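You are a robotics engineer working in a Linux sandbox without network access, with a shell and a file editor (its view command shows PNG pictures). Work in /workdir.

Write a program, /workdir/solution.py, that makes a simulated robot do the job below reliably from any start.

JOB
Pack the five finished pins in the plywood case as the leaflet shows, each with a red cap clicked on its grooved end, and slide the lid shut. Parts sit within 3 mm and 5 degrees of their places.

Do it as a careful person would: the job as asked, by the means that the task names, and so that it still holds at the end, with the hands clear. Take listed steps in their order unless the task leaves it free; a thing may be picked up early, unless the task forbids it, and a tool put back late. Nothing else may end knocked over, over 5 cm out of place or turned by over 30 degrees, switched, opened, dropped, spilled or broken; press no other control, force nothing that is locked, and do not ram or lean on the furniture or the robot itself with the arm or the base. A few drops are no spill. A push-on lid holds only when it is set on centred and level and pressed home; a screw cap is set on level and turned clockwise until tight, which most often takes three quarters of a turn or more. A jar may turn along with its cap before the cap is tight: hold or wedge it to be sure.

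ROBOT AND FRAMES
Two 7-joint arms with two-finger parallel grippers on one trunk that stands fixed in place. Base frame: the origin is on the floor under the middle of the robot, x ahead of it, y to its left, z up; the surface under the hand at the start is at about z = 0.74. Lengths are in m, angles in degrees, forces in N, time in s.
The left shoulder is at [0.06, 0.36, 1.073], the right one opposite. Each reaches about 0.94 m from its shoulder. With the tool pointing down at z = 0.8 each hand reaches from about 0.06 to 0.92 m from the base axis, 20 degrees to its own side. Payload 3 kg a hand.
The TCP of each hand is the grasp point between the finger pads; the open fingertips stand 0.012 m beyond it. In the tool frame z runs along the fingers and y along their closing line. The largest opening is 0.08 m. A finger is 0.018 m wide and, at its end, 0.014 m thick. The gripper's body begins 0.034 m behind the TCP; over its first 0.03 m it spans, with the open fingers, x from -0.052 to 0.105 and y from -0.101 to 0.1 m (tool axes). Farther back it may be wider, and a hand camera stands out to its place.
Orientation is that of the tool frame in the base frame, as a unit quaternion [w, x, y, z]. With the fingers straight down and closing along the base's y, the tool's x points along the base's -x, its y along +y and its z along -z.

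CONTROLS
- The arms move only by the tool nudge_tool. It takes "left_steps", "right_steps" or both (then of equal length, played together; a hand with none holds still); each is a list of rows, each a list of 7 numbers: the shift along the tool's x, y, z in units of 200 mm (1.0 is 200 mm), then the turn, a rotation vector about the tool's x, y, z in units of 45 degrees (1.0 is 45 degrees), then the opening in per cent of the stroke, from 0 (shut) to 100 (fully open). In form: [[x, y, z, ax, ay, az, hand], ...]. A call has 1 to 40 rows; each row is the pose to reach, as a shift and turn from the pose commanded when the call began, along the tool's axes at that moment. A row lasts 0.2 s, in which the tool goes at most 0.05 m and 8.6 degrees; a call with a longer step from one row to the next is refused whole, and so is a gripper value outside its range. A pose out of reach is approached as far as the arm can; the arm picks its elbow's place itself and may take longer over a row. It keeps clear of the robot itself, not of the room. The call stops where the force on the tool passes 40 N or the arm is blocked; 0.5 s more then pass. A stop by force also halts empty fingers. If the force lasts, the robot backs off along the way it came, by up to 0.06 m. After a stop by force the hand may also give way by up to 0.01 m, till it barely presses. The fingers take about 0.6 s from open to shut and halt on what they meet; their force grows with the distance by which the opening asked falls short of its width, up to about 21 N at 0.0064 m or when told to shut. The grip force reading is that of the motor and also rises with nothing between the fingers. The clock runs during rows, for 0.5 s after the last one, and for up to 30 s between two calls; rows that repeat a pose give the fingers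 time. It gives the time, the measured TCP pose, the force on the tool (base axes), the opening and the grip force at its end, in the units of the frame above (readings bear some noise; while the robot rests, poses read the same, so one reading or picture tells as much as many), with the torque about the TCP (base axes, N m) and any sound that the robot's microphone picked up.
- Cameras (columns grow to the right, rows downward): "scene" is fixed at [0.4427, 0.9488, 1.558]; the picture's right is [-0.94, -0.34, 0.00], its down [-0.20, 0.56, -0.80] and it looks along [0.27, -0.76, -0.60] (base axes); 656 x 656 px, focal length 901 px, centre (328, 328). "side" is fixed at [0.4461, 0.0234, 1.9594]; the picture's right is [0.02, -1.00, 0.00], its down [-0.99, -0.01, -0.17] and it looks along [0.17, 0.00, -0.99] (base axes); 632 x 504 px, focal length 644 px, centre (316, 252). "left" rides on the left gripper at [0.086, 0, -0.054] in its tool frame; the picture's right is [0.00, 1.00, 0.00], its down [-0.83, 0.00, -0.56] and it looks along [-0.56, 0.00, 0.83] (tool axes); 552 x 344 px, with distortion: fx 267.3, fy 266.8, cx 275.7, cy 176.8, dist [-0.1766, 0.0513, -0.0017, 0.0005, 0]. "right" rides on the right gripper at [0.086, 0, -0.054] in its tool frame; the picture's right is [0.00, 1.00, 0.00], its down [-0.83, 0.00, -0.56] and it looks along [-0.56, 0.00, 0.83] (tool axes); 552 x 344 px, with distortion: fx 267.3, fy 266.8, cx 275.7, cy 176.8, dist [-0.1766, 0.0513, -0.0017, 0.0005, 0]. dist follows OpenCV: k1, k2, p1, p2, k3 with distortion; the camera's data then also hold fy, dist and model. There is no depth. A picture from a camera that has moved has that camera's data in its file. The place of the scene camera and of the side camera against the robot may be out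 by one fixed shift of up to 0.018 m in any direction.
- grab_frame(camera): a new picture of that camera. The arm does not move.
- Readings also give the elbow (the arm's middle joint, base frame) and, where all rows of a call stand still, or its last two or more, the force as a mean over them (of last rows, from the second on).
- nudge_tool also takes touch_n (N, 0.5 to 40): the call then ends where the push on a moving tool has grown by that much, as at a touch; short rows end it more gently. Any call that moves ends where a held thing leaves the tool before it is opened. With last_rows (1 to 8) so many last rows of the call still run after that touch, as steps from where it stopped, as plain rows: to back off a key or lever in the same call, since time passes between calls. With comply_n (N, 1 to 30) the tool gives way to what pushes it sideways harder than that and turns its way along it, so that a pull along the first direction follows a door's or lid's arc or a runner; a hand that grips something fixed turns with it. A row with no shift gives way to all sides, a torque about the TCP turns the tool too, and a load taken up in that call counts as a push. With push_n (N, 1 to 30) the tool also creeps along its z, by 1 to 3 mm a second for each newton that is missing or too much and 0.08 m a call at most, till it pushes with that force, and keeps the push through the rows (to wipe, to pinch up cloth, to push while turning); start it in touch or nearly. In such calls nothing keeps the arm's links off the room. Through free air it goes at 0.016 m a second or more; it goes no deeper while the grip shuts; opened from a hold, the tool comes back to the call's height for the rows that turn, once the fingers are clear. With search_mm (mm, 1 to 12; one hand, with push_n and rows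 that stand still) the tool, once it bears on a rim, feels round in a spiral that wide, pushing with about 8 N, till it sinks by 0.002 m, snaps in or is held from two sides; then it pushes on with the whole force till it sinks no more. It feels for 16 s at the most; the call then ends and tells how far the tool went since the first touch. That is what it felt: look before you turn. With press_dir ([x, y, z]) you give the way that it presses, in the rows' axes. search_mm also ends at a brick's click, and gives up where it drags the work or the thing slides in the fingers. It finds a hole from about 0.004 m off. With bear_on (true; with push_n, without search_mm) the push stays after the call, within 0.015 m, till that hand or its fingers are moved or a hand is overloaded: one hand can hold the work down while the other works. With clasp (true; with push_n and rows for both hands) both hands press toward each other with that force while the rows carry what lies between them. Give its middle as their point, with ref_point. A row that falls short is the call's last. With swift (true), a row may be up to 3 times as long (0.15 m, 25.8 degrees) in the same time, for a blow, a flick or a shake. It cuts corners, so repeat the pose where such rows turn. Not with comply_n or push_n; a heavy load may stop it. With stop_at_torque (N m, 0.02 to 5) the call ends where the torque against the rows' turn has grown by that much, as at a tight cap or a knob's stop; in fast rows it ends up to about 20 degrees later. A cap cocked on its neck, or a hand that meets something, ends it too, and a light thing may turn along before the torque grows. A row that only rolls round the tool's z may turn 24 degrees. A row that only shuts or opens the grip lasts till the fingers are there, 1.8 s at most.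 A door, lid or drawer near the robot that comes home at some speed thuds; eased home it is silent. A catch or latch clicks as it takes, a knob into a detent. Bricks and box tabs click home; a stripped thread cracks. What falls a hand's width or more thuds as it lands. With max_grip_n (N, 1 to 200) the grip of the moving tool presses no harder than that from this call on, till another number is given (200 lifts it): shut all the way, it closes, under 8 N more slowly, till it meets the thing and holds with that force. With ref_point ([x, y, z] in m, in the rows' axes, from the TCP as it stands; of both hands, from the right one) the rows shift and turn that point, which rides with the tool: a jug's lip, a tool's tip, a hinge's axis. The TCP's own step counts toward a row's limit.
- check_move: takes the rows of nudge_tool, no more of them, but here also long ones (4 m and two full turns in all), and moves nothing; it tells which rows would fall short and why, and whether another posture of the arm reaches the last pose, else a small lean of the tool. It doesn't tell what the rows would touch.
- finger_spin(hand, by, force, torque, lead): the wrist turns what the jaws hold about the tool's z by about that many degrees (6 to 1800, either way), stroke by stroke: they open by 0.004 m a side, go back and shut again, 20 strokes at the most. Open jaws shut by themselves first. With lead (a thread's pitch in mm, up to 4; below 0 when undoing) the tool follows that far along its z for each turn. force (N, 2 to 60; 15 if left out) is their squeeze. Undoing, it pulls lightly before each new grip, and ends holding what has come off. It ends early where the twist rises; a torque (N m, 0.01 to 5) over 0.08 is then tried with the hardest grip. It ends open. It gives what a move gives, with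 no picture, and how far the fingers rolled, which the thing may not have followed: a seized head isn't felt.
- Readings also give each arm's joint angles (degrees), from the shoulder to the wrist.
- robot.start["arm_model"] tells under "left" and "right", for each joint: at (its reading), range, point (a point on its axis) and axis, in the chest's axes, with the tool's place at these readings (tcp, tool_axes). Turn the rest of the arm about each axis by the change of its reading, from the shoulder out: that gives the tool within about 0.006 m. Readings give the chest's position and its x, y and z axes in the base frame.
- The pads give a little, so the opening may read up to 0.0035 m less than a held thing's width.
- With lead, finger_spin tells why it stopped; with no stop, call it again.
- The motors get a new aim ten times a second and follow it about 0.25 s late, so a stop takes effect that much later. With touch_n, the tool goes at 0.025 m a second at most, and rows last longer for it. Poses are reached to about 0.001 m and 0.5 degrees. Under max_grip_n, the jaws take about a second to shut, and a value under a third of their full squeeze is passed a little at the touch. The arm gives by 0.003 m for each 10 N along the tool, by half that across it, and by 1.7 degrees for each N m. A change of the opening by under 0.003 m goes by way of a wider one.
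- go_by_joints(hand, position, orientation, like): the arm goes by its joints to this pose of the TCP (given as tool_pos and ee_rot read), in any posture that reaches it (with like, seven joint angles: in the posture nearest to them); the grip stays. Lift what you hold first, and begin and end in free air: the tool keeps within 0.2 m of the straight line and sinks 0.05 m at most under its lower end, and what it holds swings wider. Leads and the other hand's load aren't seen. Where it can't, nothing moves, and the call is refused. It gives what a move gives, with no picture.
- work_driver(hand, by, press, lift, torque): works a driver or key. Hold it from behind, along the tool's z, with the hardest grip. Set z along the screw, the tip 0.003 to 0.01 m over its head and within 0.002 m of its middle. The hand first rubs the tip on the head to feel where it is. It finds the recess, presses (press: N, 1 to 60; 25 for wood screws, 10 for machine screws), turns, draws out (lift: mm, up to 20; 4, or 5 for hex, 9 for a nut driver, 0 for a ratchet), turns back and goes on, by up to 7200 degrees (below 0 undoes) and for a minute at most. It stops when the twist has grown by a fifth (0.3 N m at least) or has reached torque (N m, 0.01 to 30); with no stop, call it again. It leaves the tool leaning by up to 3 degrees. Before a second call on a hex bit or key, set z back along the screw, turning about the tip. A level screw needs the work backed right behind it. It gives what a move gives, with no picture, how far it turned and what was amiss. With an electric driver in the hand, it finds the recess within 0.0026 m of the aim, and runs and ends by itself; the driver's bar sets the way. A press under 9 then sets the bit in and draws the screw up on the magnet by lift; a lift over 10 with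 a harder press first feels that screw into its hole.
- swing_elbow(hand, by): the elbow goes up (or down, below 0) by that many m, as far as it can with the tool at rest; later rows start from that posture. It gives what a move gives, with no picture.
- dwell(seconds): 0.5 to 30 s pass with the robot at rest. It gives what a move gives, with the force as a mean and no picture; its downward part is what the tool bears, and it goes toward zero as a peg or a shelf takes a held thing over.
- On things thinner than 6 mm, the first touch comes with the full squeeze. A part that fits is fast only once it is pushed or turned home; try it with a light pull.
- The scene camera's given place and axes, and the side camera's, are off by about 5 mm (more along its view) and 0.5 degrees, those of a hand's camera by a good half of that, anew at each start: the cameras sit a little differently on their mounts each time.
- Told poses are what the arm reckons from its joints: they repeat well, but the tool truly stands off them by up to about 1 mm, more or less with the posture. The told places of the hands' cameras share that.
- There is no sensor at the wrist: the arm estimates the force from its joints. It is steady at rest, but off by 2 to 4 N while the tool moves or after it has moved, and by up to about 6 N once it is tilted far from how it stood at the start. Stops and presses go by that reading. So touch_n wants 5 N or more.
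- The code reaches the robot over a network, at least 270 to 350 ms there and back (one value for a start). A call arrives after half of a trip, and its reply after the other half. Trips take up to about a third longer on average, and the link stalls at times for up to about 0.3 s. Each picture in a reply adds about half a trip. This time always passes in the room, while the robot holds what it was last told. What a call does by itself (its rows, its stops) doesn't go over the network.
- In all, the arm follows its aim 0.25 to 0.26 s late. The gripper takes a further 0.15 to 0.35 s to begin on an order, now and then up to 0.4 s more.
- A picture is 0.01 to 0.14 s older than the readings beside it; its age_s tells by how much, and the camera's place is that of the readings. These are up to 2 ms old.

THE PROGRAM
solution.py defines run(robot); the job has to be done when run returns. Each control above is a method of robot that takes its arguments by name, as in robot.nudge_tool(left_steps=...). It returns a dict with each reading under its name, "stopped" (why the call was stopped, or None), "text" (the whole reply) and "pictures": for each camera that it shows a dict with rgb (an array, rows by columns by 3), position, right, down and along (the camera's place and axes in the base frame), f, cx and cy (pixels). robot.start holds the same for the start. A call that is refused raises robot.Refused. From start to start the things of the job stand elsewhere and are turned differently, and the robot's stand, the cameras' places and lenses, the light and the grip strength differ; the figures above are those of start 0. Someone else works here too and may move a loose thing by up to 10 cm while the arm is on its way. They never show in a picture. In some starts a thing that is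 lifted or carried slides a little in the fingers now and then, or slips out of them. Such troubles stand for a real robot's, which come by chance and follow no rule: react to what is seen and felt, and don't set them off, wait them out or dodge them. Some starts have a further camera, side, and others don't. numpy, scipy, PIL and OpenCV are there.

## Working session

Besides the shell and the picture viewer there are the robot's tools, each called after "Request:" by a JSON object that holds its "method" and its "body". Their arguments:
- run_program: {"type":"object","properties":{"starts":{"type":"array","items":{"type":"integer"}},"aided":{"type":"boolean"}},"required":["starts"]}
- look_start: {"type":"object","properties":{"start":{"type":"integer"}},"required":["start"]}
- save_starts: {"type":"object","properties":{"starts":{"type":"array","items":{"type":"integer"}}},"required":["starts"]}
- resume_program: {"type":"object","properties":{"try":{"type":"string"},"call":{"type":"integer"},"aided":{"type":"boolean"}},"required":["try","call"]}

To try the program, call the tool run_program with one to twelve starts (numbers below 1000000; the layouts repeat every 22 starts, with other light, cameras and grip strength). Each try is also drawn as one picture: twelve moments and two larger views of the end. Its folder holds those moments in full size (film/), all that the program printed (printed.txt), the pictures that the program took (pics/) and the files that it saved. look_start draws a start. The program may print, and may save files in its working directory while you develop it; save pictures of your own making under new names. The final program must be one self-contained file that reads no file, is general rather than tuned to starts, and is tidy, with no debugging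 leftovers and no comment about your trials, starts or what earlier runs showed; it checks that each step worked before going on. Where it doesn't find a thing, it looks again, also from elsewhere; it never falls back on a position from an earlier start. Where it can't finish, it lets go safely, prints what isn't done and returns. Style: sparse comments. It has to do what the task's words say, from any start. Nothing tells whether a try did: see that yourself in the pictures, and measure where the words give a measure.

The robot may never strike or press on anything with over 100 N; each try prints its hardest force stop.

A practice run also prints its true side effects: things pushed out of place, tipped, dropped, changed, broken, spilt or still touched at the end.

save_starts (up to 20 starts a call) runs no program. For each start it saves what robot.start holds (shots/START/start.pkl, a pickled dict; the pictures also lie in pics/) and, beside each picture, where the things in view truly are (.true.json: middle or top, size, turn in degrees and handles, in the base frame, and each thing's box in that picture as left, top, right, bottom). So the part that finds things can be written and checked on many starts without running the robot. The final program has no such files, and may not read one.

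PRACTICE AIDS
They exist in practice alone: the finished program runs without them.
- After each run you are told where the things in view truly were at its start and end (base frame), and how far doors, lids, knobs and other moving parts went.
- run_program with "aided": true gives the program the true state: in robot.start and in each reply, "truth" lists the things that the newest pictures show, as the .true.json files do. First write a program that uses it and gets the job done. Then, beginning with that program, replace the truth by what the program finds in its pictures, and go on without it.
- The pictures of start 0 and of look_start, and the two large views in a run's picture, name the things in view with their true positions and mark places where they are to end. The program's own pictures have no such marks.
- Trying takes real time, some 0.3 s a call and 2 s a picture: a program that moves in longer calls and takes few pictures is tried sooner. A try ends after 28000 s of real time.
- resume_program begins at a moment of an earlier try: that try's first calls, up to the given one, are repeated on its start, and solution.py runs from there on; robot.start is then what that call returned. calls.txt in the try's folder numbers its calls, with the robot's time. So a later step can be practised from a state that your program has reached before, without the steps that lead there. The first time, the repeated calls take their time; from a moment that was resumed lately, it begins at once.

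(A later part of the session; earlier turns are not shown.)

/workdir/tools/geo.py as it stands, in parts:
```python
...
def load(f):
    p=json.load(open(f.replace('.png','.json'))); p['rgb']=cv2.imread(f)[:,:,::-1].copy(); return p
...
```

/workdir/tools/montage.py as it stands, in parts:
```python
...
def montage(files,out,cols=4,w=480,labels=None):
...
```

```bash
cd /workdir && cat tools/geo.py tools/kin.py tools/fit0.py dev/base1.py tools/zoom.py tools/montage.py
```

```text
import numpy as np, cv2, json, pickle
from scipy.spatial.transform import Rotation as Rot
def rz(d): return Rot.from_euler('z',d,degrees=True).as_matrix()
def load(f):
    p=json.load(open(f.replace('.png','.json'))); p['rgb']=cv2.imread(f)[:,:,::-1].copy(); return p
def proj(p,X):
    R=np.array([p['right'],p['down'],p['along']]); c=(np.asarray(X)-np.array(p['position']))@R.T
    x=c[...,0]/c[...,2]; y=c[...,1]/c[...,2]
    if 'dist' in p:
        k1,k2,p1,p2,k3=p['dist']; r2=x*x+y*y; g=1+k1*r2+k2*r2*r2
        x,y=x*g+2*p1*x*y+p2*(r2+2*x*x), y*g+p1*(r2+2*y*y)+2*p2*x*y
    return np.stack([p['f']*x+p['cx'],p.get('fy',p['f'])*y+p['cy']],-1)
def ortho(p,o,a,b,ra,rb,k=6,gamma=0.6,grid=10):
    A=np.arange(ra[0]*k,ra[1]*k)/k; Bv=np.arange(rb[1]*k,rb[0]*k,-1)/k
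    X=np.array(o)+1e-3*(A[None,:,None]*np.array(a)+Bv[:,None,None]*np.array(b))
    uv=proj(p,X).astype(np.float32)
    im=cv2.remap(p['rgb'][:,:,::-1],uv[...,0],uv[...,1],cv2.INTER_CUBIC)
    im=(255*(im/255.)**gamma).astype(np.uint8); ov=im.copy()
    for t in range(int(np.ceil(ra[0]/grid))*grid,ra[1],grid):
        x=int((t-ra[0])*k); cv2.line(ov,(x,0),(x,im.shape[0]),(255,0,0),1); cv2.putText(im,str(t),(x+2,12),0,0.4,(255,255,255),1)
    for t in range(int(np.ceil(rb[0]/grid))*grid,rb[1],grid):
        y=int((rb[1]-t)*k); cv2.line(ov,(0,y),(im.shape[1],y),(255,0,0),1); cv2.putText(im,str(t),(2,y-2),0,0.4,(255,255,255),1)
    return cv2.addWeighted(im,0.7,ov,0.3,0)
import numpy as np, pickle
from scipy.spatial.transform import Rotation as Rot
R0=np.diag([-1.,1,-1])
def rot(ax,d): return Rot.from_euler(ax,d,degrees=True).as_matrix()
def skew(a): return np.array([[0,-a[2],a[1]],[a[2],0,-a[0]],[-a[1],a[0],0]])
class Arm:
    def __init__(s,start,h):
        m=start['arm_model'][h]; c=np.array(start['chest position'])
        s.at=np.array(m['at']); s.rng=np.array(m['range']); s.P=np.array(m['point'])+c
        s.A=np.array(m['axis']); s.A/=np.linalg.norm(s.A,axis=1)[:,None]
        s.tcp=np.array(m['tcp'])+c; s.R=Rot.from_matrix(np.array(m['tool_axes']).T).as_matrix(); s.K=[skew(a) for a in s.A]
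    def fk(s,q):
        R=np.eye(3);t=np.zeros(3);P=[];A=[]
        for i,a in enumerate(np.radians(q-s.at)):
            P.append(R@s.P[i]+t);A.append(R@s.A[i])
            Ri=np.eye(3)+np.sin(a)*s.K[i]+(1-np.cos(a))*s.K[i]@s.K[i]
            t=t+R@(s.P[i]-Ri@s.P[i]);R=R@Ri
        return R@s.tcp+t,R@s.R,np.array(P),np.array(A)
    def ik(s,p,R,q,n=80):
        q=np.array(q,float)
        for it in range(n):
            t,Rt,P,A=s.fk(q)
            e=np.r_[p-t,0.3*Rot.from_matrix(R@Rt.T).as_rotvec()]
            if np.linalg.norm(e)<2e-4: return q
            J=np.vstack([np.cross(A,t-P).T,0.3*A.T])
            d=np.degrees(J.T@np.linalg.solve(J@J.T+1e-4*np.eye(6),e))
            q=np.clip(q+d*min(1,20/np.abs(d).max()),s.rng[:,0],s.rng[:,1])
        return None
import numpy as np, cv2, sys
from geo import *
from scipy.ndimage import map_coordinates
def camframe(p,d):
    R=np.array([p['right'],p['down'],p['along']]); R=Rot.from_matrix(R).as_matrix()
    return Rot.from_rotvec(d[3:]).as_matrix()@R, np.array(p['position'])+R.T@d[:3]
def pj(p,d,X):
    R,c=camframe(p,d); q=dict(p); q.update(right=R[0],down=R[1],along=R[2],position=c); return proj(q,X)
def hidden(P,c,boxes,eps=0.25):
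    D=c-P; h=np.zeros(len(P),bool)
    for lo,hi in boxes:
        with np.errstate(divide='ignore',invalid='ignore'):
            a=(np.array(lo)+eps*0.2-P)/D; b=(np.array(hi)-eps*0.2-P)/D
        t0=np.minimum(a,b).max(1); t1=np.maximum(a,b).min(1)
        h|=(t1>t0)&(t1>1e-4)&(t0<1)
    return h
def case_model(m):
    U,Ui,V,Vi,fl,le,rb,top,rs,gd,rp,rh=[m[k] for k in 'U Ui V Vi fl le rb top rs gd rp rh'.split()]
    E=[];Bx=[((-U,-V,0),(U,V,fl)),((-U,-V,0),(U,-m['Vf'],le)),((-U,Vi,0),(U,V,top))]
    for s in (-1,1):
        def bx(u0,u1,v0,v1,z0,z1): Bx.append(((min(s*u0,s*u1),v0,z0),(max(s*u0,s*u1),v1,z1)))
        bx(Ui,U,-V,V,0,le); bx(Ui,U,rs,V,rb,top); bx(gd,U,rs,V,0,top)
        E+=[((s*U,rs,top),(s*U,V,top)),((s*Ui,rs,top),(s*Ui,Vi,top)),((s*Ui,rs+4,rb),(s*Ui,Vi,rb)),((s*Ui,rs,le),(s*Ui,Vi,le)),
            ((s*Ui,-m['Vf'],fl),(s*Ui,Vi,fl)),((s*U,-V,0),(s*U,V,0)),((s*U,-V,0),(s*U,-V,le)),((s*U,V,0),(s*U,V,top)),((s*Ui,rs,top),(s*U,rs,top)),((s*U,-V,le),(s*U,rs,le))]
        for k in ('a','b'):
            for t in (-1,1):
                v0=m['s'+k]+t*m['sw']; v1=v0+t*m['rw']; bx(Ui-rp,Ui,min(v0,v1),max(v0,v1),0,rh)
                E+=[((s*(Ui-rp),v,fl),(s*(Ui-rp),v,rh)) for v in (v0,v1)]+[((s*(Ui-rp),v0,fl),(s*(Ui-rp),v1,fl)),((s*(Ui-rp),v0,rh),(s*(Ui-rp),v1,rh))]
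    E+=[((-U,V,top),(U,V,top)),((-Ui,Vi,top),(Ui,Vi,top)),((-Ui,Vi,fl),(Ui,Vi,fl)),((-U,-V,le),(U,-V,le)),((-Ui,-m['Vf'],le),(Ui,-m['Vf'],le)),((-Ui,-m['Vf'],fl),(Ui,-m['Vf'],fl)),((-U,-V,0),(U,-V,0)),((-U,V,0),(U,V,0))]
    return np.array(E,float),Bx
def fingermask(uv):
    u,v=uv.T
    return (v>235)&(np.abs(u-276)>80)&(np.abs(u-276)<245)
def search(img,uv,n,L):
    t=np.stack([-n[:,1],n[:,0]],1); s=np.arange(-L-1,L+1.01,0.5)
    pr=0
    for a in (-1.2,0,1.2):
        q=(uv[:,None]+s[None,:,None]*n[:,None]+a*t[:,None]).astype(np.float32)
        pr=pr+cv2.remap(img,q[...,0],q[...,1],cv2.INTER_CUBIC)/3
    g=np.linalg.norm(pr[:,2:]-pr[:,:-2],axis=2); s=s[1:-1]
    pk=(g[:,1:-1]>=g[:,:-2])&(g[:,1:-1]>g[:,2:])
    sc=np.where(pk,g[:,1:-1]*np.exp(-0.5*(s[1:-1]/(0.7*L))**2),0); i=sc.argmax(1)+1; r=np.arange(len(i))
    a,b,c=g[r,i-1],g[r,i],g[r,i+1]
    off=s[i]+0.25*(a-c)/np.minimum(a-2*b+c,-1e-6)
    return off,(sc.max(1)>0)&(b>5),b
def fit(pics,model,m,pose,d,free,Ls=(8,6,4,3,2,2,2),freecam=True,mask=fingermask,jit=0,sep=3.0):
    m=dict(m); pose=np.array(pose,float); d=np.array(d,float); J=np.zeros((len(pics),3))
    def world(P,pose): return P*1e-3@rz(pose[3]).T+pose[:3]
    for L in Ls:
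        E,Bx=model(m); S=[]
        for k,p in enumerate(pics):
            R,c=camframe(p,d); co=(c-pose[:3])@rz(pose[3])*1e3
            ln=np.linalg.norm(E[:,1]-E[:,0],axis=1); idx=np.concatenate([[i]*max(1,int(l/2)) for i,l in enumerate(ln)])
            fr=np.concatenate([(np.arange(max(1,int(l/2)))+1)/(max(1,int(l/2))+1) for l in ln])
            P=E[idx,0]+fr[:,None]*(E[idx,1]-E[idx,0]); T=(E[idx,1]-E[idx,0])/ln[idx,None]
            W=world(P,pose)+J[k]; uv=pj(p,d,W); t=pj(p,d,world(P+T,pose)+J[k])-uv; tl=np.linalg.norm(t,axis=1); t/=tl[:,None]; n=np.stack([-t[:,1],t[:,0]],1)
            cam=(W-c)@R.T
            ok=~hidden(P,co,Bx)&(uv[:,0]>4)&(uv[:,0]<547)&(uv[:,1]>4)&(uv[:,1]<339)&~mask(uv)&(cam[:,2]>0.02)&(np.hypot(cam[:,0],cam[:,1])<1.6*cam[:,2])
            idx,fr,uv,n=idx[ok],fr[ok],uv[ok],n[ok]
            dd=uv[:,None]-uv[None]; near=(np.abs((dd*n[:,None]).sum(2))<sep)&(np.linalg.norm(dd,axis=2)<sep+1.5)&(idx[:,None]!=idx[None])
            off,ok,st=search(p['f32'],uv,n,L); ok&=~near.any(1)|(L>4)
            S.append((idx[ok],fr[ok],uv[ok]+off[ok,None]*n[ok],n[ok],st[ok]))
        def unpack(x):
            mm=dict(m); 
            for i,kk in enumerate(free if L<=3 else []): mm[kk]+=x[10+i]
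            return mm,pose+x[:4]*[1e-3,1e-3,1e-3,1],d+x[4:10]*1e-3,J+x[10+len(free):].reshape(-1,3)*1e-3
        def res(x):
            mm,ps,dd,JJ=unpack(x); E,_=model(mm)
            return np.concatenate([((pj(p,dd,world(E[i,0]+f[:,None]*(E[i,1]-E[i,0]),ps)+JJ[k])-q)*n).sum(1) for k,(p,(i,f,q,n,_)) in enumerate(zip(pics,S))])
        N=10+len(free)+3*len(pics); x=np.zeros(N); r=res(x); A=np.stack([(res(x+1e-3*e)-r)/1e-3 for e in np.eye(N)],1)
        sig=np.r_[100,100,2,100,[3,3,3,6,6,6] if freecam else [1e-4]*6,[10]*len(free),[jit+1e-4]*(3*len(pics))]
        cur=np.r_[0,0,(pose[2]-0.74)*1e3,0,d*1e3 if freecam else np.zeros(6),[0]*len(free),J.ravel()*1e3]
        for it in range(8):
            e=r+A@x; w=1/(1+(e/(L/5))**2)**2*np.minimum(1,np.concatenate([s[4] for s in S])/15)*0.5
            x=-np.linalg.solve(A.T@(A*w[:,None])+np.diag(1/sig**2),A.T@(w*r)+cur/sig**2)
        m,pose,d,J=unpack(x)
    e=r+A@x; print('n',len(e),'mad',np.median(np.abs(e)).round(3),'inl',(np.abs(e)<1).mean().round(2))
    return m,pose,d,J,S
def prep(f):
    p=load(f); p['f32']=cv2.GaussianBlur((255*(p['rgb']/255.)**0.8).astype(np.float32),(0,0),0.5); return p
def overlay(p,d,model,m,pose,k=3,J=0):
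    im=cv2.resize((255*(p['rgb'][:,:,::-1]/255.)**0.7).astype(np.uint8),None,fx=k,fy=k,interpolation=cv2.INTER_CUBIC); E,Bx=model(m)
    R,c=camframe(p,d); co=(c-pose[:3])@rz(pose[3])*1e3
    for a,b in E:
        P=a+np.linspace(0,1,int(np.linalg.norm(b-a)/1.5)+2)[:,None]*(b-a); P=P[~hidden(P,co,Bx)]
        if len(P):
            for q in pj(p,d,P*1e-3@rz(pose[3]).T+pose[:3]+J): cv2.circle(im,tuple(int(z) for z in np.clip((q+0.5)*k-0.5,-99,9999).round()),1,(255,0,255),-1)
    return im
CASE=dict(U=95,Ui=85,V=88,Vi=78,Vf=78,fl=6,le=46,rb=52,top=58,rs=-76,gd=90.5,rp=6,rh=37,sa=-38,sb=38,sw=6.75,rw=6)
CASE.update(Ui=85.25,Vi=79.25,Vf=79.25,le=46.2,rb=52.2,rp=6.5,rh=41.8,sw=6.35)
def prep(f):
    p=load(f); p['f32']=cv2.GaussianBlur((255*(p['rgb']/255.)**2.2).astype(np.float32),(0,0),0.5)*2.2; return p
def case2(m):
    E,B=case_model(m); return E[~((E[:,0,2]==0)&(E[:,1,2]==0))],B
D0=np.array([ 0.12,0.25,-3.28,0.6,-7.97,-0.65])*1e-3
import numpy as np, time, pickle
from scipy.spatial.transform import Rotation as Rot
np.set_printoptions(precision=2,suppress=True,linewidth=200)
R0=np.diag([-1.,1,-1])
def rz(d): return Rot.from_euler('z',d,degrees=True).as_matrix()
def ry(d): return Rot.from_euler('y',d,degrees=True).as_matrix()
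def rx(d): return Rot.from_euler('x',d,degrees=True).as_matrix()
def q2R(q): return Rot.from_quat([q[1],q[2],q[3],q[0]]).as_matrix()
def R2q(R):
    q=Rot.from_matrix(R).as_quat(); return [float(q[3]),float(q[0]),float(q[1]),float(q[2])]
CAMP=np.array([0.086,0,-0.054]); Z=np.array([0,0,1.])
class B:
    def __init__(s,robot):
        s.r=robot; s.last=robot.start; s.grip={h:(100 if s.last[h+'_width']>0.075 else 0) for h in ('left','right')}; s.log=[]; s.cmd={h:s.pose(h) for h in ('left','right')}
    def pose(s,h): return np.array(s.last[h+'_tool_pos']),q2R(s.last[h+'_ee_rot'])
    def rep(s,h,p,R,tag=''):
        q,Rb=s.pose(h); L=s.last
        extra=[l for l in L['text'].split('\n') if not l.startswith(('left','right','chest','time_s'))]
        print(tag,h[0],'t',L['time_s'],'e',(q-p)*1000,np.degrees(Rot.from_matrix(Rb@R.T).as_rotvec()),'F',L[h+'_contact_force'],'w',L[h+'_width'],L[h+'_gripper_force'],np.round(L[h+'_joint angles']).astype(int),*extra)
    def move(s,h,p=None,R=None,g=None,step=0.04,hold=0,tag='',**kw):
        p0,Ra=s.cmd[h]
        p=p0 if p is None else np.array(p,float); R=Ra if R is None else R
        if g is not None: s.grip[h]=g
        d=Ra.T@(p-p0); rv=Rot.from_matrix(Ra.T@R).as_rotvec()
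        n=int(max(1,np.ceil(np.linalg.norm(d)/step),np.ceil(np.degrees(np.linalg.norm(rv))/7.5)))
        rows=[[*(d*k/n/0.2),*(np.degrees(rv)*k/n/45),s.grip[h]] for k in range(1,n+1)]
        rows+=[rows[-1]]*hold
        rows=[[float(x) for x in r] for r in rows]
        s.last=s.r.nudge_tool(**{h+'_steps':rows},**kw)
        s.rep(h,p,R,tag)
        s.cmd[h]=(p,R)
        if s.last['stopped'] or np.linalg.norm(s.pose(h)[0]-p)>0.004 or 'push_n' in kw: s.cmd[h]=s.pose(h)
        return s.last
    def joints(s,h,p,R,like=None,tag='gbj'):
        kw={} if like is None else dict(like=[float(x) for x in like])
        s.last=s.r.go_by_joints(hand=h,position=[float(x) for x in p],orientation=R2q(R),**kw); s.rep(h,p,R,tag); s.cmd[h]=(np.array(p,float),R)
    def dwell(s,h,t):
        s.last=s.r.dwell(seconds=t); s.rep(h,*s.cmd[h],'dwell')
    def snap(s,h,tag=''):
        r=s.r.grab_frame(camera=h); r['reading']={k:v for k,v in s.last.items() if k!='pictures'}
        s.log.append((tag,h,r)); s.save()
        return r
    def truth(s,name,cam='side'):
        r=s.r.grab_frame(camera=cam); t=[t for t in r['truth'] if name in t['name']]
        print('   truth',[(x['name'][:8],x['centre'],x['yaw'],x['tilt']) for x in t]); return t
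    def save(s): pickle.dump(s.log,open('log.pkl','wb'))
    def view(s,h,target,dist,az,pitch=0,tag=''):
        R=rz(az)@ry(-pitch)@R0
        al=R@np.array([-0.563,0,0.8265])
        p=np.array(target)-dist*al-R@CAMP
        s.move(h,p,R); s.snap(h,tag)
import sys,cv2,numpy as np
def zoom(f,box,k=4,gamma=0.6,flip=True):
    im=cv2.imread(f) if isinstance(f,str) else f
    x0,y0,x1,y1=box; im=im[y0:y1,x0:x1]
    im=(255*(im/255.)**gamma).astype(np.uint8)
    im=cv2.resize(im,None,fx=k,fy=k,interpolation=cv2.INTER_CUBIC)
    return im[::-1,::-1].copy() if flip else im
def stack(ims,out,cols=1):
    H=max(i.shape[0] for i in ims);W=max(i.shape[1] for i in ims)
    ims=[np.pad(i,((0,H-i.shape[0]),(0,W-i.shape[1]),(0,0))) for i in ims]
    while len(ims)%cols: ims.append(np.zeros_like(ims[0]))
    cv2.imwrite(out,np.vstack([np.hstack(ims[i:i+cols]) for i in range(0,len(ims),cols)]))
import sys,cv2,numpy as np
def montage(files,out,cols=4,w=480,labels=None):
    ims=[]
    for i,f in enumerate(files):
        im=cv2.imread(f) if isinstance(f,str) else f
        h=int(im.shape[0]*w/im.shape[1]); im=cv2.resize(im,(w,h),interpolation=cv2.INTER_AREA if w<im.shape[1] else cv2.INTER_CUBIC)
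        lab=labels[i] if labels else (f if isinstance(f,str) else str(i))
        cv2.putText(im,lab[-32:],(4,14),0,0.45,(0,255,255),1); ims.append(im)
    H=max(i.shape[0] for i in ims)
    ims=[np.pad(i,((0,H-i.shape[0]),(0,0),(0,0))) for i in ims]
    while len(ims)%cols: ims.append(np.zeros_like(ims[0]))
    cv2.imwrite(out,np.vstack([np.hstack(ims[i:i+cols]) for i in range(0,len(ims),cols)]))
if __name__=='__main__':
    montage(sys.argv[4:],sys.argv[1],int(sys.argv[2]),int(sys.argv[3]))
```

View /workdir/start0/pics/000_scene.png

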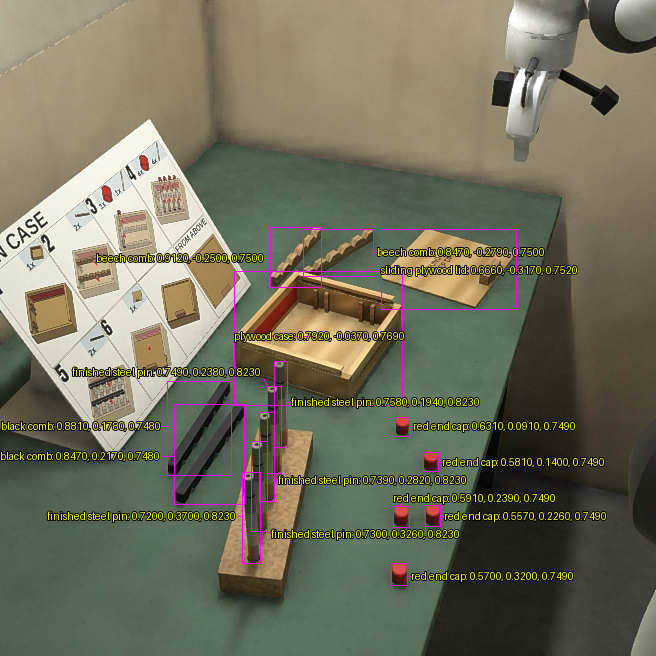

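View /workdir/start0/pics/000_side.png

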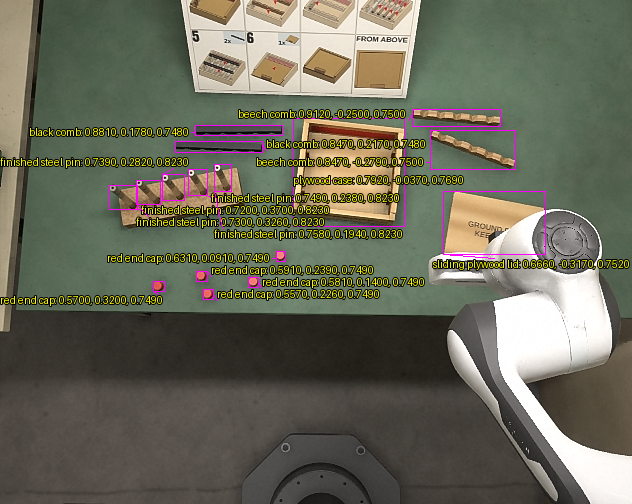

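```bash
cd /workdir && cat shots/0/pics/*side*.true.json | python3 -c "
import json,sys
d=json.load(sys.stdin)
for t in (d if isinstance(d,list) else d['things'] if 'things' in d else d.values()): print(t)
"; ls shots/0 shots/0/pics; cat solution.py; python3 -c "
import pickle
s=pickle.load(open('shots/0/start.pkl','rb'));print(s.keys());print(s['arm_model'])"
```

```text
{'name': 'plywood case', 'centre': [0.792, -0.037, 0.769], 'size': [0.19, 0.176, 0.058], 'yaw': -96.0, 'tilt': 0, 'foot_top_z': [0.74, 0.798], 'box': [293, 118, 404, 226]}
{'name': 'beech comb', 'centre': [0.912, -0.25, 0.75], 'size': [0.169, 0.012, 0.02], 'yaw': -95.0, 'tilt': 0, 'foot_top_z': [0.74, 0.76], 'box': [412, 109, 500, 126]}
{'name': 'black comb', 'centre': [0.847, 0.217, 0.748], 'size': [0.169, 0.012, 0.017], 'yaw': -91.0, 'tilt': 0, 'foot_top_z': [0.74, 0.757], 'box': [175, 141, 262, 152]}
{'name': 'beech comb', 'centre': [0.847, -0.279, 0.75], 'size': [0.169, 0.012, 0.02], 'yaw': -111.0, 'tilt': 0, 'foot_top_z': [0.74, 0.76], 'box': [430, 130, 515, 169]}
{'name': 'black comb', 'centre': [0.881, 0.178, 0.748], 'size': [0.169, 0.012, 0.017], 'yaw': -89.0, 'tilt': 0, 'foot_top_z': [0.74, 0.757], 'box': [195, 125, 282, 135]}
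{'name': 'finished steel pin', 'centre': [0.72, 0.37, 0.823], 'size': [0.012, 0.012, 0.15], 'yaw': -78.0, 'tilt': 0, 'foot_top_z': [0.748, 0.898], 'box': [109, 185, 137, 209]}
{'name': 'finished steel pin', 'centre': [0.73, 0.326, 0.823], 'size': [0.012, 0.012, 0.15], 'yaw': -78.0, 'tilt': 0, 'foot_top_z': [0.748, 0.898], 'box': [136, 180, 160, 204]}
{'name': 'finished steel pin', 'centre': [0.739, 0.282, 0.823], 'size': [0.012, 0.012, 0.15], 'yaw': -78.0, 'tilt': 0, 'foot_top_z': [0.748, 0.898], 'box': [162, 174, 184, 200]}
{'name': 'finished steel pin', 'centre': [0.749, 0.238, 0.823], 'size': [0.012, 0.012, 0.15], 'yaw': -78.0, 'tilt': 0, 'foot_top_z': [0.748, 0.898], 'box': [188, 169, 207, 195]}
{'name': 'finished steel pin', 'centre': [0.758, 0.194, 0.823], 'size': [0.012, 0.012, 0.15], 'yaw': -78.0, 'tilt': 0, 'foot_top_z': [0.748, 0.898], 'box': [214, 164, 231, 191]}
{'name': 'sliding plywood lid', 'centre': [0.666, -0.317, 0.752], 'size': [0.179, 0.167, 0.024], 'yaw': -100.0, 'tilt': 0, 'foot_top_z': [0.74, 0.764], 'box': [443, 191, 545, 254]}
{'name': 'red end cap', 'centre': [0.57, 0.32, 0.749], 'size': [0.017, 0.017, 0.018], 'yaw': -119.0, 'tilt': 0, 'foot_top_z': [0.74, 0.758], 'box': [153, 281, 164, 291]}
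{'name': 'red end cap', 'centre': [0.557, 0.226, 0.749], 'size': [0.017, 0.017, 0.018], 'yaw': -90.0, 'tilt': 0, 'foot_top_z': [0.74, 0.758], 'box': [203, 289, 213, 299]}
{'name': 'red end cap', 'centre': [0.591, 0.239, 0.749], 'size': [0.017, 0.017, 0.018], 'yaw': -77.0, 'tilt': 0, 'foot_top_z': [0.74, 0.758], 'box': [196, 271, 207, 281]}
{'name': 'red end cap', 'centre': [0.581, 0.14, 0.749], 'size': [0.017, 0.017, 0.018], 'yaw': -96.0, 'tilt': 0, 'foot_top_z': [0.74, 0.758], 'box': [248, 277, 258, 287]}
{'name': 'red end cap', 'centre': [0.631, 0.091, 0.749], 'size': [0.017, 0.017, 0.018], 'yaw': -105.0, 'tilt': 0, 'foot_top_z': [0.74, 0.758], 'box': [276, 251, 285, 261]}
shots/0:
pics
start.pkl

shots/0/pics:
000_left.json
000_left.png
000_left.true.json
000_right.json
000_right.png
000_right.true.json
000_scene.json
000_scene.png
000_scene.true.json
000_side.json
000_side.png
000_side.true.json
import numpy as np, time, pickle
from scipy.spatial.transform import Rotation as Rot
np.set_printoptions(precision=2,suppress=True,linewidth=200)
R0=np.diag([-1.,1,-1])
def rz(d): return Rot.from_euler('z',d,degrees=True).as_matrix()
def ry(d): return Rot.from_euler('y',d,degrees=True).as_matrix()
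def rx(d): return Rot.from_euler('x',d,degrees=True).as_matrix()
def q2R(q): return Rot.from_quat([q[1],q[2],q[3],q[0]]).as_matrix()
def R2q(R):
    q=Rot.from_matrix(R).as_quat(); return [float(q[3]),float(q[0]),float(q[1]),float(q[2])]
CAMP=np.array([0.086,0,-0.054]); Z=np.array([0,0,1.])
class B:
    def __init__(s,robot):
        s.r=robot; s.last=robot.start; s.grip={h:(100 if s.last[h+'_width']>0.075 else 0) for h in ('left','right')}; s.log=[]; s.cmd={h:s.pose(h) for h in ('left','right')}
    def pose(s,h): return np.array(s.last[h+'_tool_pos']),q2R(s.last[h+'_ee_rot'])
    def rep(s,h,p,R,tag=''):
        q,Rb=s.pose(h); L=s.last
        extra=[l for l in L['text'].split('\n') if not l.startswith(('left','right','chest','time_s'))]
        print(tag,h[0],'t',L['time_s'],'e',(q-p)*1000,np.degrees(Rot.from_matrix(Rb@R.T).as_rotvec()),'F',L[h+'_contact_force'],'w',L[h+'_width'],L[h+'_gripper_force'],np.round(L[h+'_joint angles']).astype(int),*extra)
    def move(s,h,p=None,R=None,g=None,step=0.04,hold=0,tag='',**kw):
        p0,Ra=s.cmd[h]
        p=p0 if p is None else np.array(p,float); R=Ra if R is None else R
        if g is not None: s.grip[h]=g
        d=Ra.T@(p-p0); rv=Rot.from_matrix(Ra.T@R).as_rotvec()
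        n=int(max(1,np.ceil(np.linalg.norm(d)/step),np.ceil(np.degrees(np.linalg.norm(rv))/7.5)))
        rows=[[*(d*k/n/0.2),*(np.degrees(rv)*k/n/45),s.grip[h]] for k in range(1,n+1)]
        rows+=[rows[-1]]*hold
        rows=[[float(x) for x in r] for r in rows]
        s.last=s.r.nudge_tool(**{h+'_steps':rows},**kw)
        s.rep(h,p,R,tag)
        s.cmd[h]=(p,R)
        if s.last['stopped'] or np.linalg.norm(s.pose(h)[0]-p)>0.004 or 'push_n' in kw: s.cmd[h]=s.pose(h)
        return s.last
    def joints(s,h,p,R,like=None,tag='gbj'):
        kw={} if like is None else dict(like=[float(x) for x in like])
        s.last=s.r.go_by_joints(hand=h,position=[float(x) for x in p],orientation=R2q(R),**kw); s.rep(h,p,R,tag); s.cmd[h]=(np.array(p,float),R)
    def dwell(s,h,t):
        s.last=s.r.dwell(seconds=t); s.rep(h,*s.cmd[h],'dwell')
    def snap(s,h,tag=''):
        r=s.r.grab_frame(camera=h); r['reading']={k:v for k,v in s.last.items() if k!='pictures'}
        s.log.append((tag,h,r)); s.save()
        return r
    def truth(s,name,cam='side'):
        r=s.r.grab_frame(camera=cam); t=[t for t in r['truth'] if name in t['name']]
        print('   truth',[(x['name'][:8],x['centre'],x['yaw'],x['tilt']) for x in t]); return t
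    def save(s): pickle.dump(s.log,open('log.pkl','wb'))
    def view(s,h,target,dist,az,pitch=0,tag=''):
        R=rz(az)@ry(-pitch)@R0
        al=R@np.array([-0.563,0,0.8265])
        p=np.array(target)-dist*al-R@CAMP
        s.move(h,p,R); s.snap(h,tag)
def run(robot):
    b=B(robot); h='left'
    c=np.array([0.6852,-0.0095,0.74]); Rc=rz(-5.7)
    pins=[[0.72,0.37],[0.73,0.326],[0.739,0.282],[0.749,0.238],[0.758,0.194]]
    caps=[[0.57,0.32],[0.557,0.226],[0.591,0.239],[0.581,0.14],[0.598,0.093]]
    SIDE=np.array([[0,0,1.],[0,-1,0],[1,0,0]]).T
    def truth(n):
        r=robot.grab_frame(camera=h); print('   T',[(x['centre'],x['yaw'],x['tilt']) for x in r['truth'] if n in x['name'] and x['centre'][1]<0.1])
    b.move(h,[0.57,0.32,0.95],R0,g=50)
    for i,(u,roll) in enumerate(((0.064,22),(-0.064,-22),(0.032,0))):
        k=np.array(caps[i]+[0.749]); pin=np.array(pins[i]+[0.898])
        b.move(h,k+0.1*Z,R0,g=50); b.move(h,k+0.008*Z,step=0.02); b.move(h,g=0,tag='close')
        b.move(h,k+0.2*Z); b.move(h,pin+0.03*Z); b.move(h,pin+0.021*Z)
        b.move(h,pin-0.002*Z,step=0.005,touch_n=12,tag='down')
        b.move(h,g=50); b.move(h,pin+0.06*Z)
        R=rz(-40)@SIDE; a=R[:,2]; g=pin-0.068*Z
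        b.move(h,pin+0.08*Z-0.1*a)
        b.joints(h,g-0.09*a+0.12*Z,R,like=[-35,55,40,105,135,50,-25])
        b.move(h,g-0.09*a); b.snap(h,'side')
        b.move(h,g-0.005*a,step=0.02); b.snap(h,'side'); b.move(h,g=0,tag='close')
        b.move(h,g-0.005*a+0.05*Z,step=0.015,tag='lift'); b.snap(h,'lift')
        b.move(h,g-0.04*a+0.18*Z); 
        Rp=Rc@rx(roll)@rz(180)@R0
        s=c+Rc@[0.0055,u,0.0265]-0.005*Rp[:,2]
        b.move(h,[0.68,0.15,1.0],rz(-25)@ry(45)@SIDE,tag='mid'); b.move(h,s+0.15*Z,Rp,tag='carry'); b.snap(h,'carry'); truth('pin')
        b.move(h,s+0.05*Z); b.snap(h,'over')
        b.move(h,s+0.02*Z,step=0.01,touch_n=8); b.snap(h,'in')
        b.move(h,s,step=0.005,touch_n=8); b.snap(h,'in'); truth('')
        b.move(h,g=21); b.move(h,s-0.08*Rp[:,2],step=0.02); b.snap(h,'out'); truth('')
        b.move(h,s+0.2*Z)
        b.move(h,[0.62,0.1,0.98],rz(-90)@R0); b.move(h,[0.58,0.22,0.97],R0)
dict_keys(['stopped', 'text', 'time_s', 'left_tool_pos', 'left_ee_rot', 'left_contact_force', 'left_ft_torque', 'left_width', 'left_gripper_force', 'left_joint angles', 'left_elbow', 'right_tool_pos', 'right_ee_rot', 'right_contact_force', 'right_ft_torque', 'right_width', 'right_gripper_force', 'right_joint angles', 'right_elbow', 'chest position', 'chest axes', 'pictures', 'arm_model'])
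{'left': {'at': [-49.33, -16.02, 0.95, 148.23, 0.36, 47.74, -48.63], 'range': [[-164.0, 164.0], [-99.0, 99.0], [-164.0, 164.0], [6.0, 174.0], [-164.0, 164.0], [-33.0, 179.0], [-209.0, 119.0]], 'point': [[0.06, 0.36, 0.0], [0.06, 0.36, 0.0], [0.0031, 0.2938, 0.3037], [0.0559, 0.3531, 0.3265], [0.2808, 0.6079, 0.1297], [0.2808, 0.6079, 0.1297], [0.339, 0.674, 0.0227]], 'axis': [[0.0, 0.0, -1.0], [-0.7584, 0.6517, 0.0], [0.1799, 0.2094, -0.9611], [-0.7479, 0.6638, 0.0046], [-0.4894, -0.5561, 0.6718], [-0.7507, 0.6606, -0.0001], [-0.0007, -0.0007, 1.0]], 'slides': [False, False, False, False, False, False, False], 'tcp': [0.3391, 0.6741, -0.0773], 'tool_axes': [[-1.0, -0.0004, -0.0007], [-0.0004, 1.0, 0.0007], [0.0007, 0.0007, -1.0]]}, 'right': {'at': [9.31, -2.63, 4.7, 128.68, 0.25, 53.94, 13.86], 'range': [[-164.0, 164.0], [-99.0, 99.0], [-164.0, 164.0], [6.0, 174.0], [-164.0, 164.0], [-33.0, 179.0], [-209.0, 119.0]], 'point': [[0.06, -0.36, 0.0], [0.06, -0.36, 0.0], [0.0457, -0.3623, 0.3157], [0.1257, -0.3424, 0.3194], [0.4741, -0.2561, 0.1601], [0.4741, -0.2561, 0.1601], [0.5596, -0.235, 0.0531]], 'axis': [[0.0, 0.0, 1.0], [-0.1618, 0.9868, 0.0], [-0.0452, -0.0074, 0.999], [-0.242, 0.9703, -0.0038], [0.7849, 0.1935, -0.5886], [-0.2395, 0.9709, -0.0002], [0.0001, -0.0002, -1.0]], 'slides': [False, False, False, False, False, False, False], 'tcp': [0.5596, -0.2351, -0.0469], 'tool_axes': [[-1.0, 0.0001, -0.0001], [0.0001, 1.0, -0.0002], [0.0001, -0.0002, -1.0]]}}
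```

```bash
cd /workdir && cat > tools/layouts.py <<'EOF'
import json,glob,numpy as np,cv2
def truth(n):
    out={}
    for f in sorted(glob.glob(f'/workdir/shots/{n}/pics/*.true.json')):
        d=json.load(open(f))
        for t in (d if isinstance(d,list) else d['things']):
            out[(t['name'],tuple(t['centre']))]=t
    return list(out.values())
def draw(ts,k=560,extra=()):
    im=np.full((int(.56*k),int(.95*k),3),255,np.uint8)
    P=lambda x,y:(int((0.45-y)*k),int((1.04-x)*k))
    for s in (1,-1): cv2.circle(im,P(.06,.36*s),int(.785*k),(200,200,200),1)
    cv2.line(im,P(.52,1),P(.52,-1),(0,150,0),1)
    for t in ts:
        x,y,_=t['centre'];a,b,_=t['size'];c,s=np.cos(np.radians(t['yaw'])),np.sin(np.radians(t['yaw']))
        col=(0,0,255) if 'cap' in t['name'] else (0,0,0) if 'black' in t['name'] else (255,0,0) if 'pin' in t['name'] else (0,120,200)
        cv2.polylines(im,[np.array([P(x+c*i*a/2-s*j*b/2,y+s*i*a/2+c*j*b/2) for i,j in((1,1),(1,-1),(-1,-1),(-1,1))])],True,col,1)
    for poly,col in extra: cv2.polylines(im,[np.array([P(*p[:2]) for p in poly])],True,col,1)
    return im
if __name__=='__main__':
    from montage import montage
    montage([draw(truth(n)) for n in range(22)],'/workdir/view/layouts.png',4,500)
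    print({t['name'] for n in range(40) for t in truth(n)},{t['foot_top_z'][0] for n in range(40) for t in truth(n)})
EOF
cd tools && python3 layouts.py && cd .. && ls runs/006_start0/pics | grep png | tr '\n' ' '; ls runs/004_start0/pics | grep png | tr '\n' ' '; python3 tools/montage.py view/a.png 3 552 runs/004_start0/pics/{029,032,038,040,044,048}_*.png $(ls runs/006_start0/pics/1[01]*.png | head -6)
```

```text
{'finished steel pin', 'beech comb', 'plywood case', 'black comb', 'red end cap', 'sliding plywood lid'} {0.74, 0.748}
047_right.png 050_right.png 052_right.png 055_right.png 057_right.png 058_right.png 062_right.png 067_right.png 069_right.png 072_right.png 074_right.png 076_right.png 079_right.png 082_right.png 088_right.png 090_right.png 093_right.png 095_right.png 097_right.png 099_right.png 102_right.png 106_right.png 108_right.png 111_right.png 113_right.png 116_right.png 119_right.png 000_left.png 000_right.png 000_scene.png 000_side.png 002_right.png 004_right.png 007_right.png 009_right.png 012_right.png 014_right.png 017_right.png 019_right.png 023_right.png 027_right.png 029_right.png 032_right.png 036_left.png 038_left.png 040_left.png 044_left.png 048_left.png 
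```

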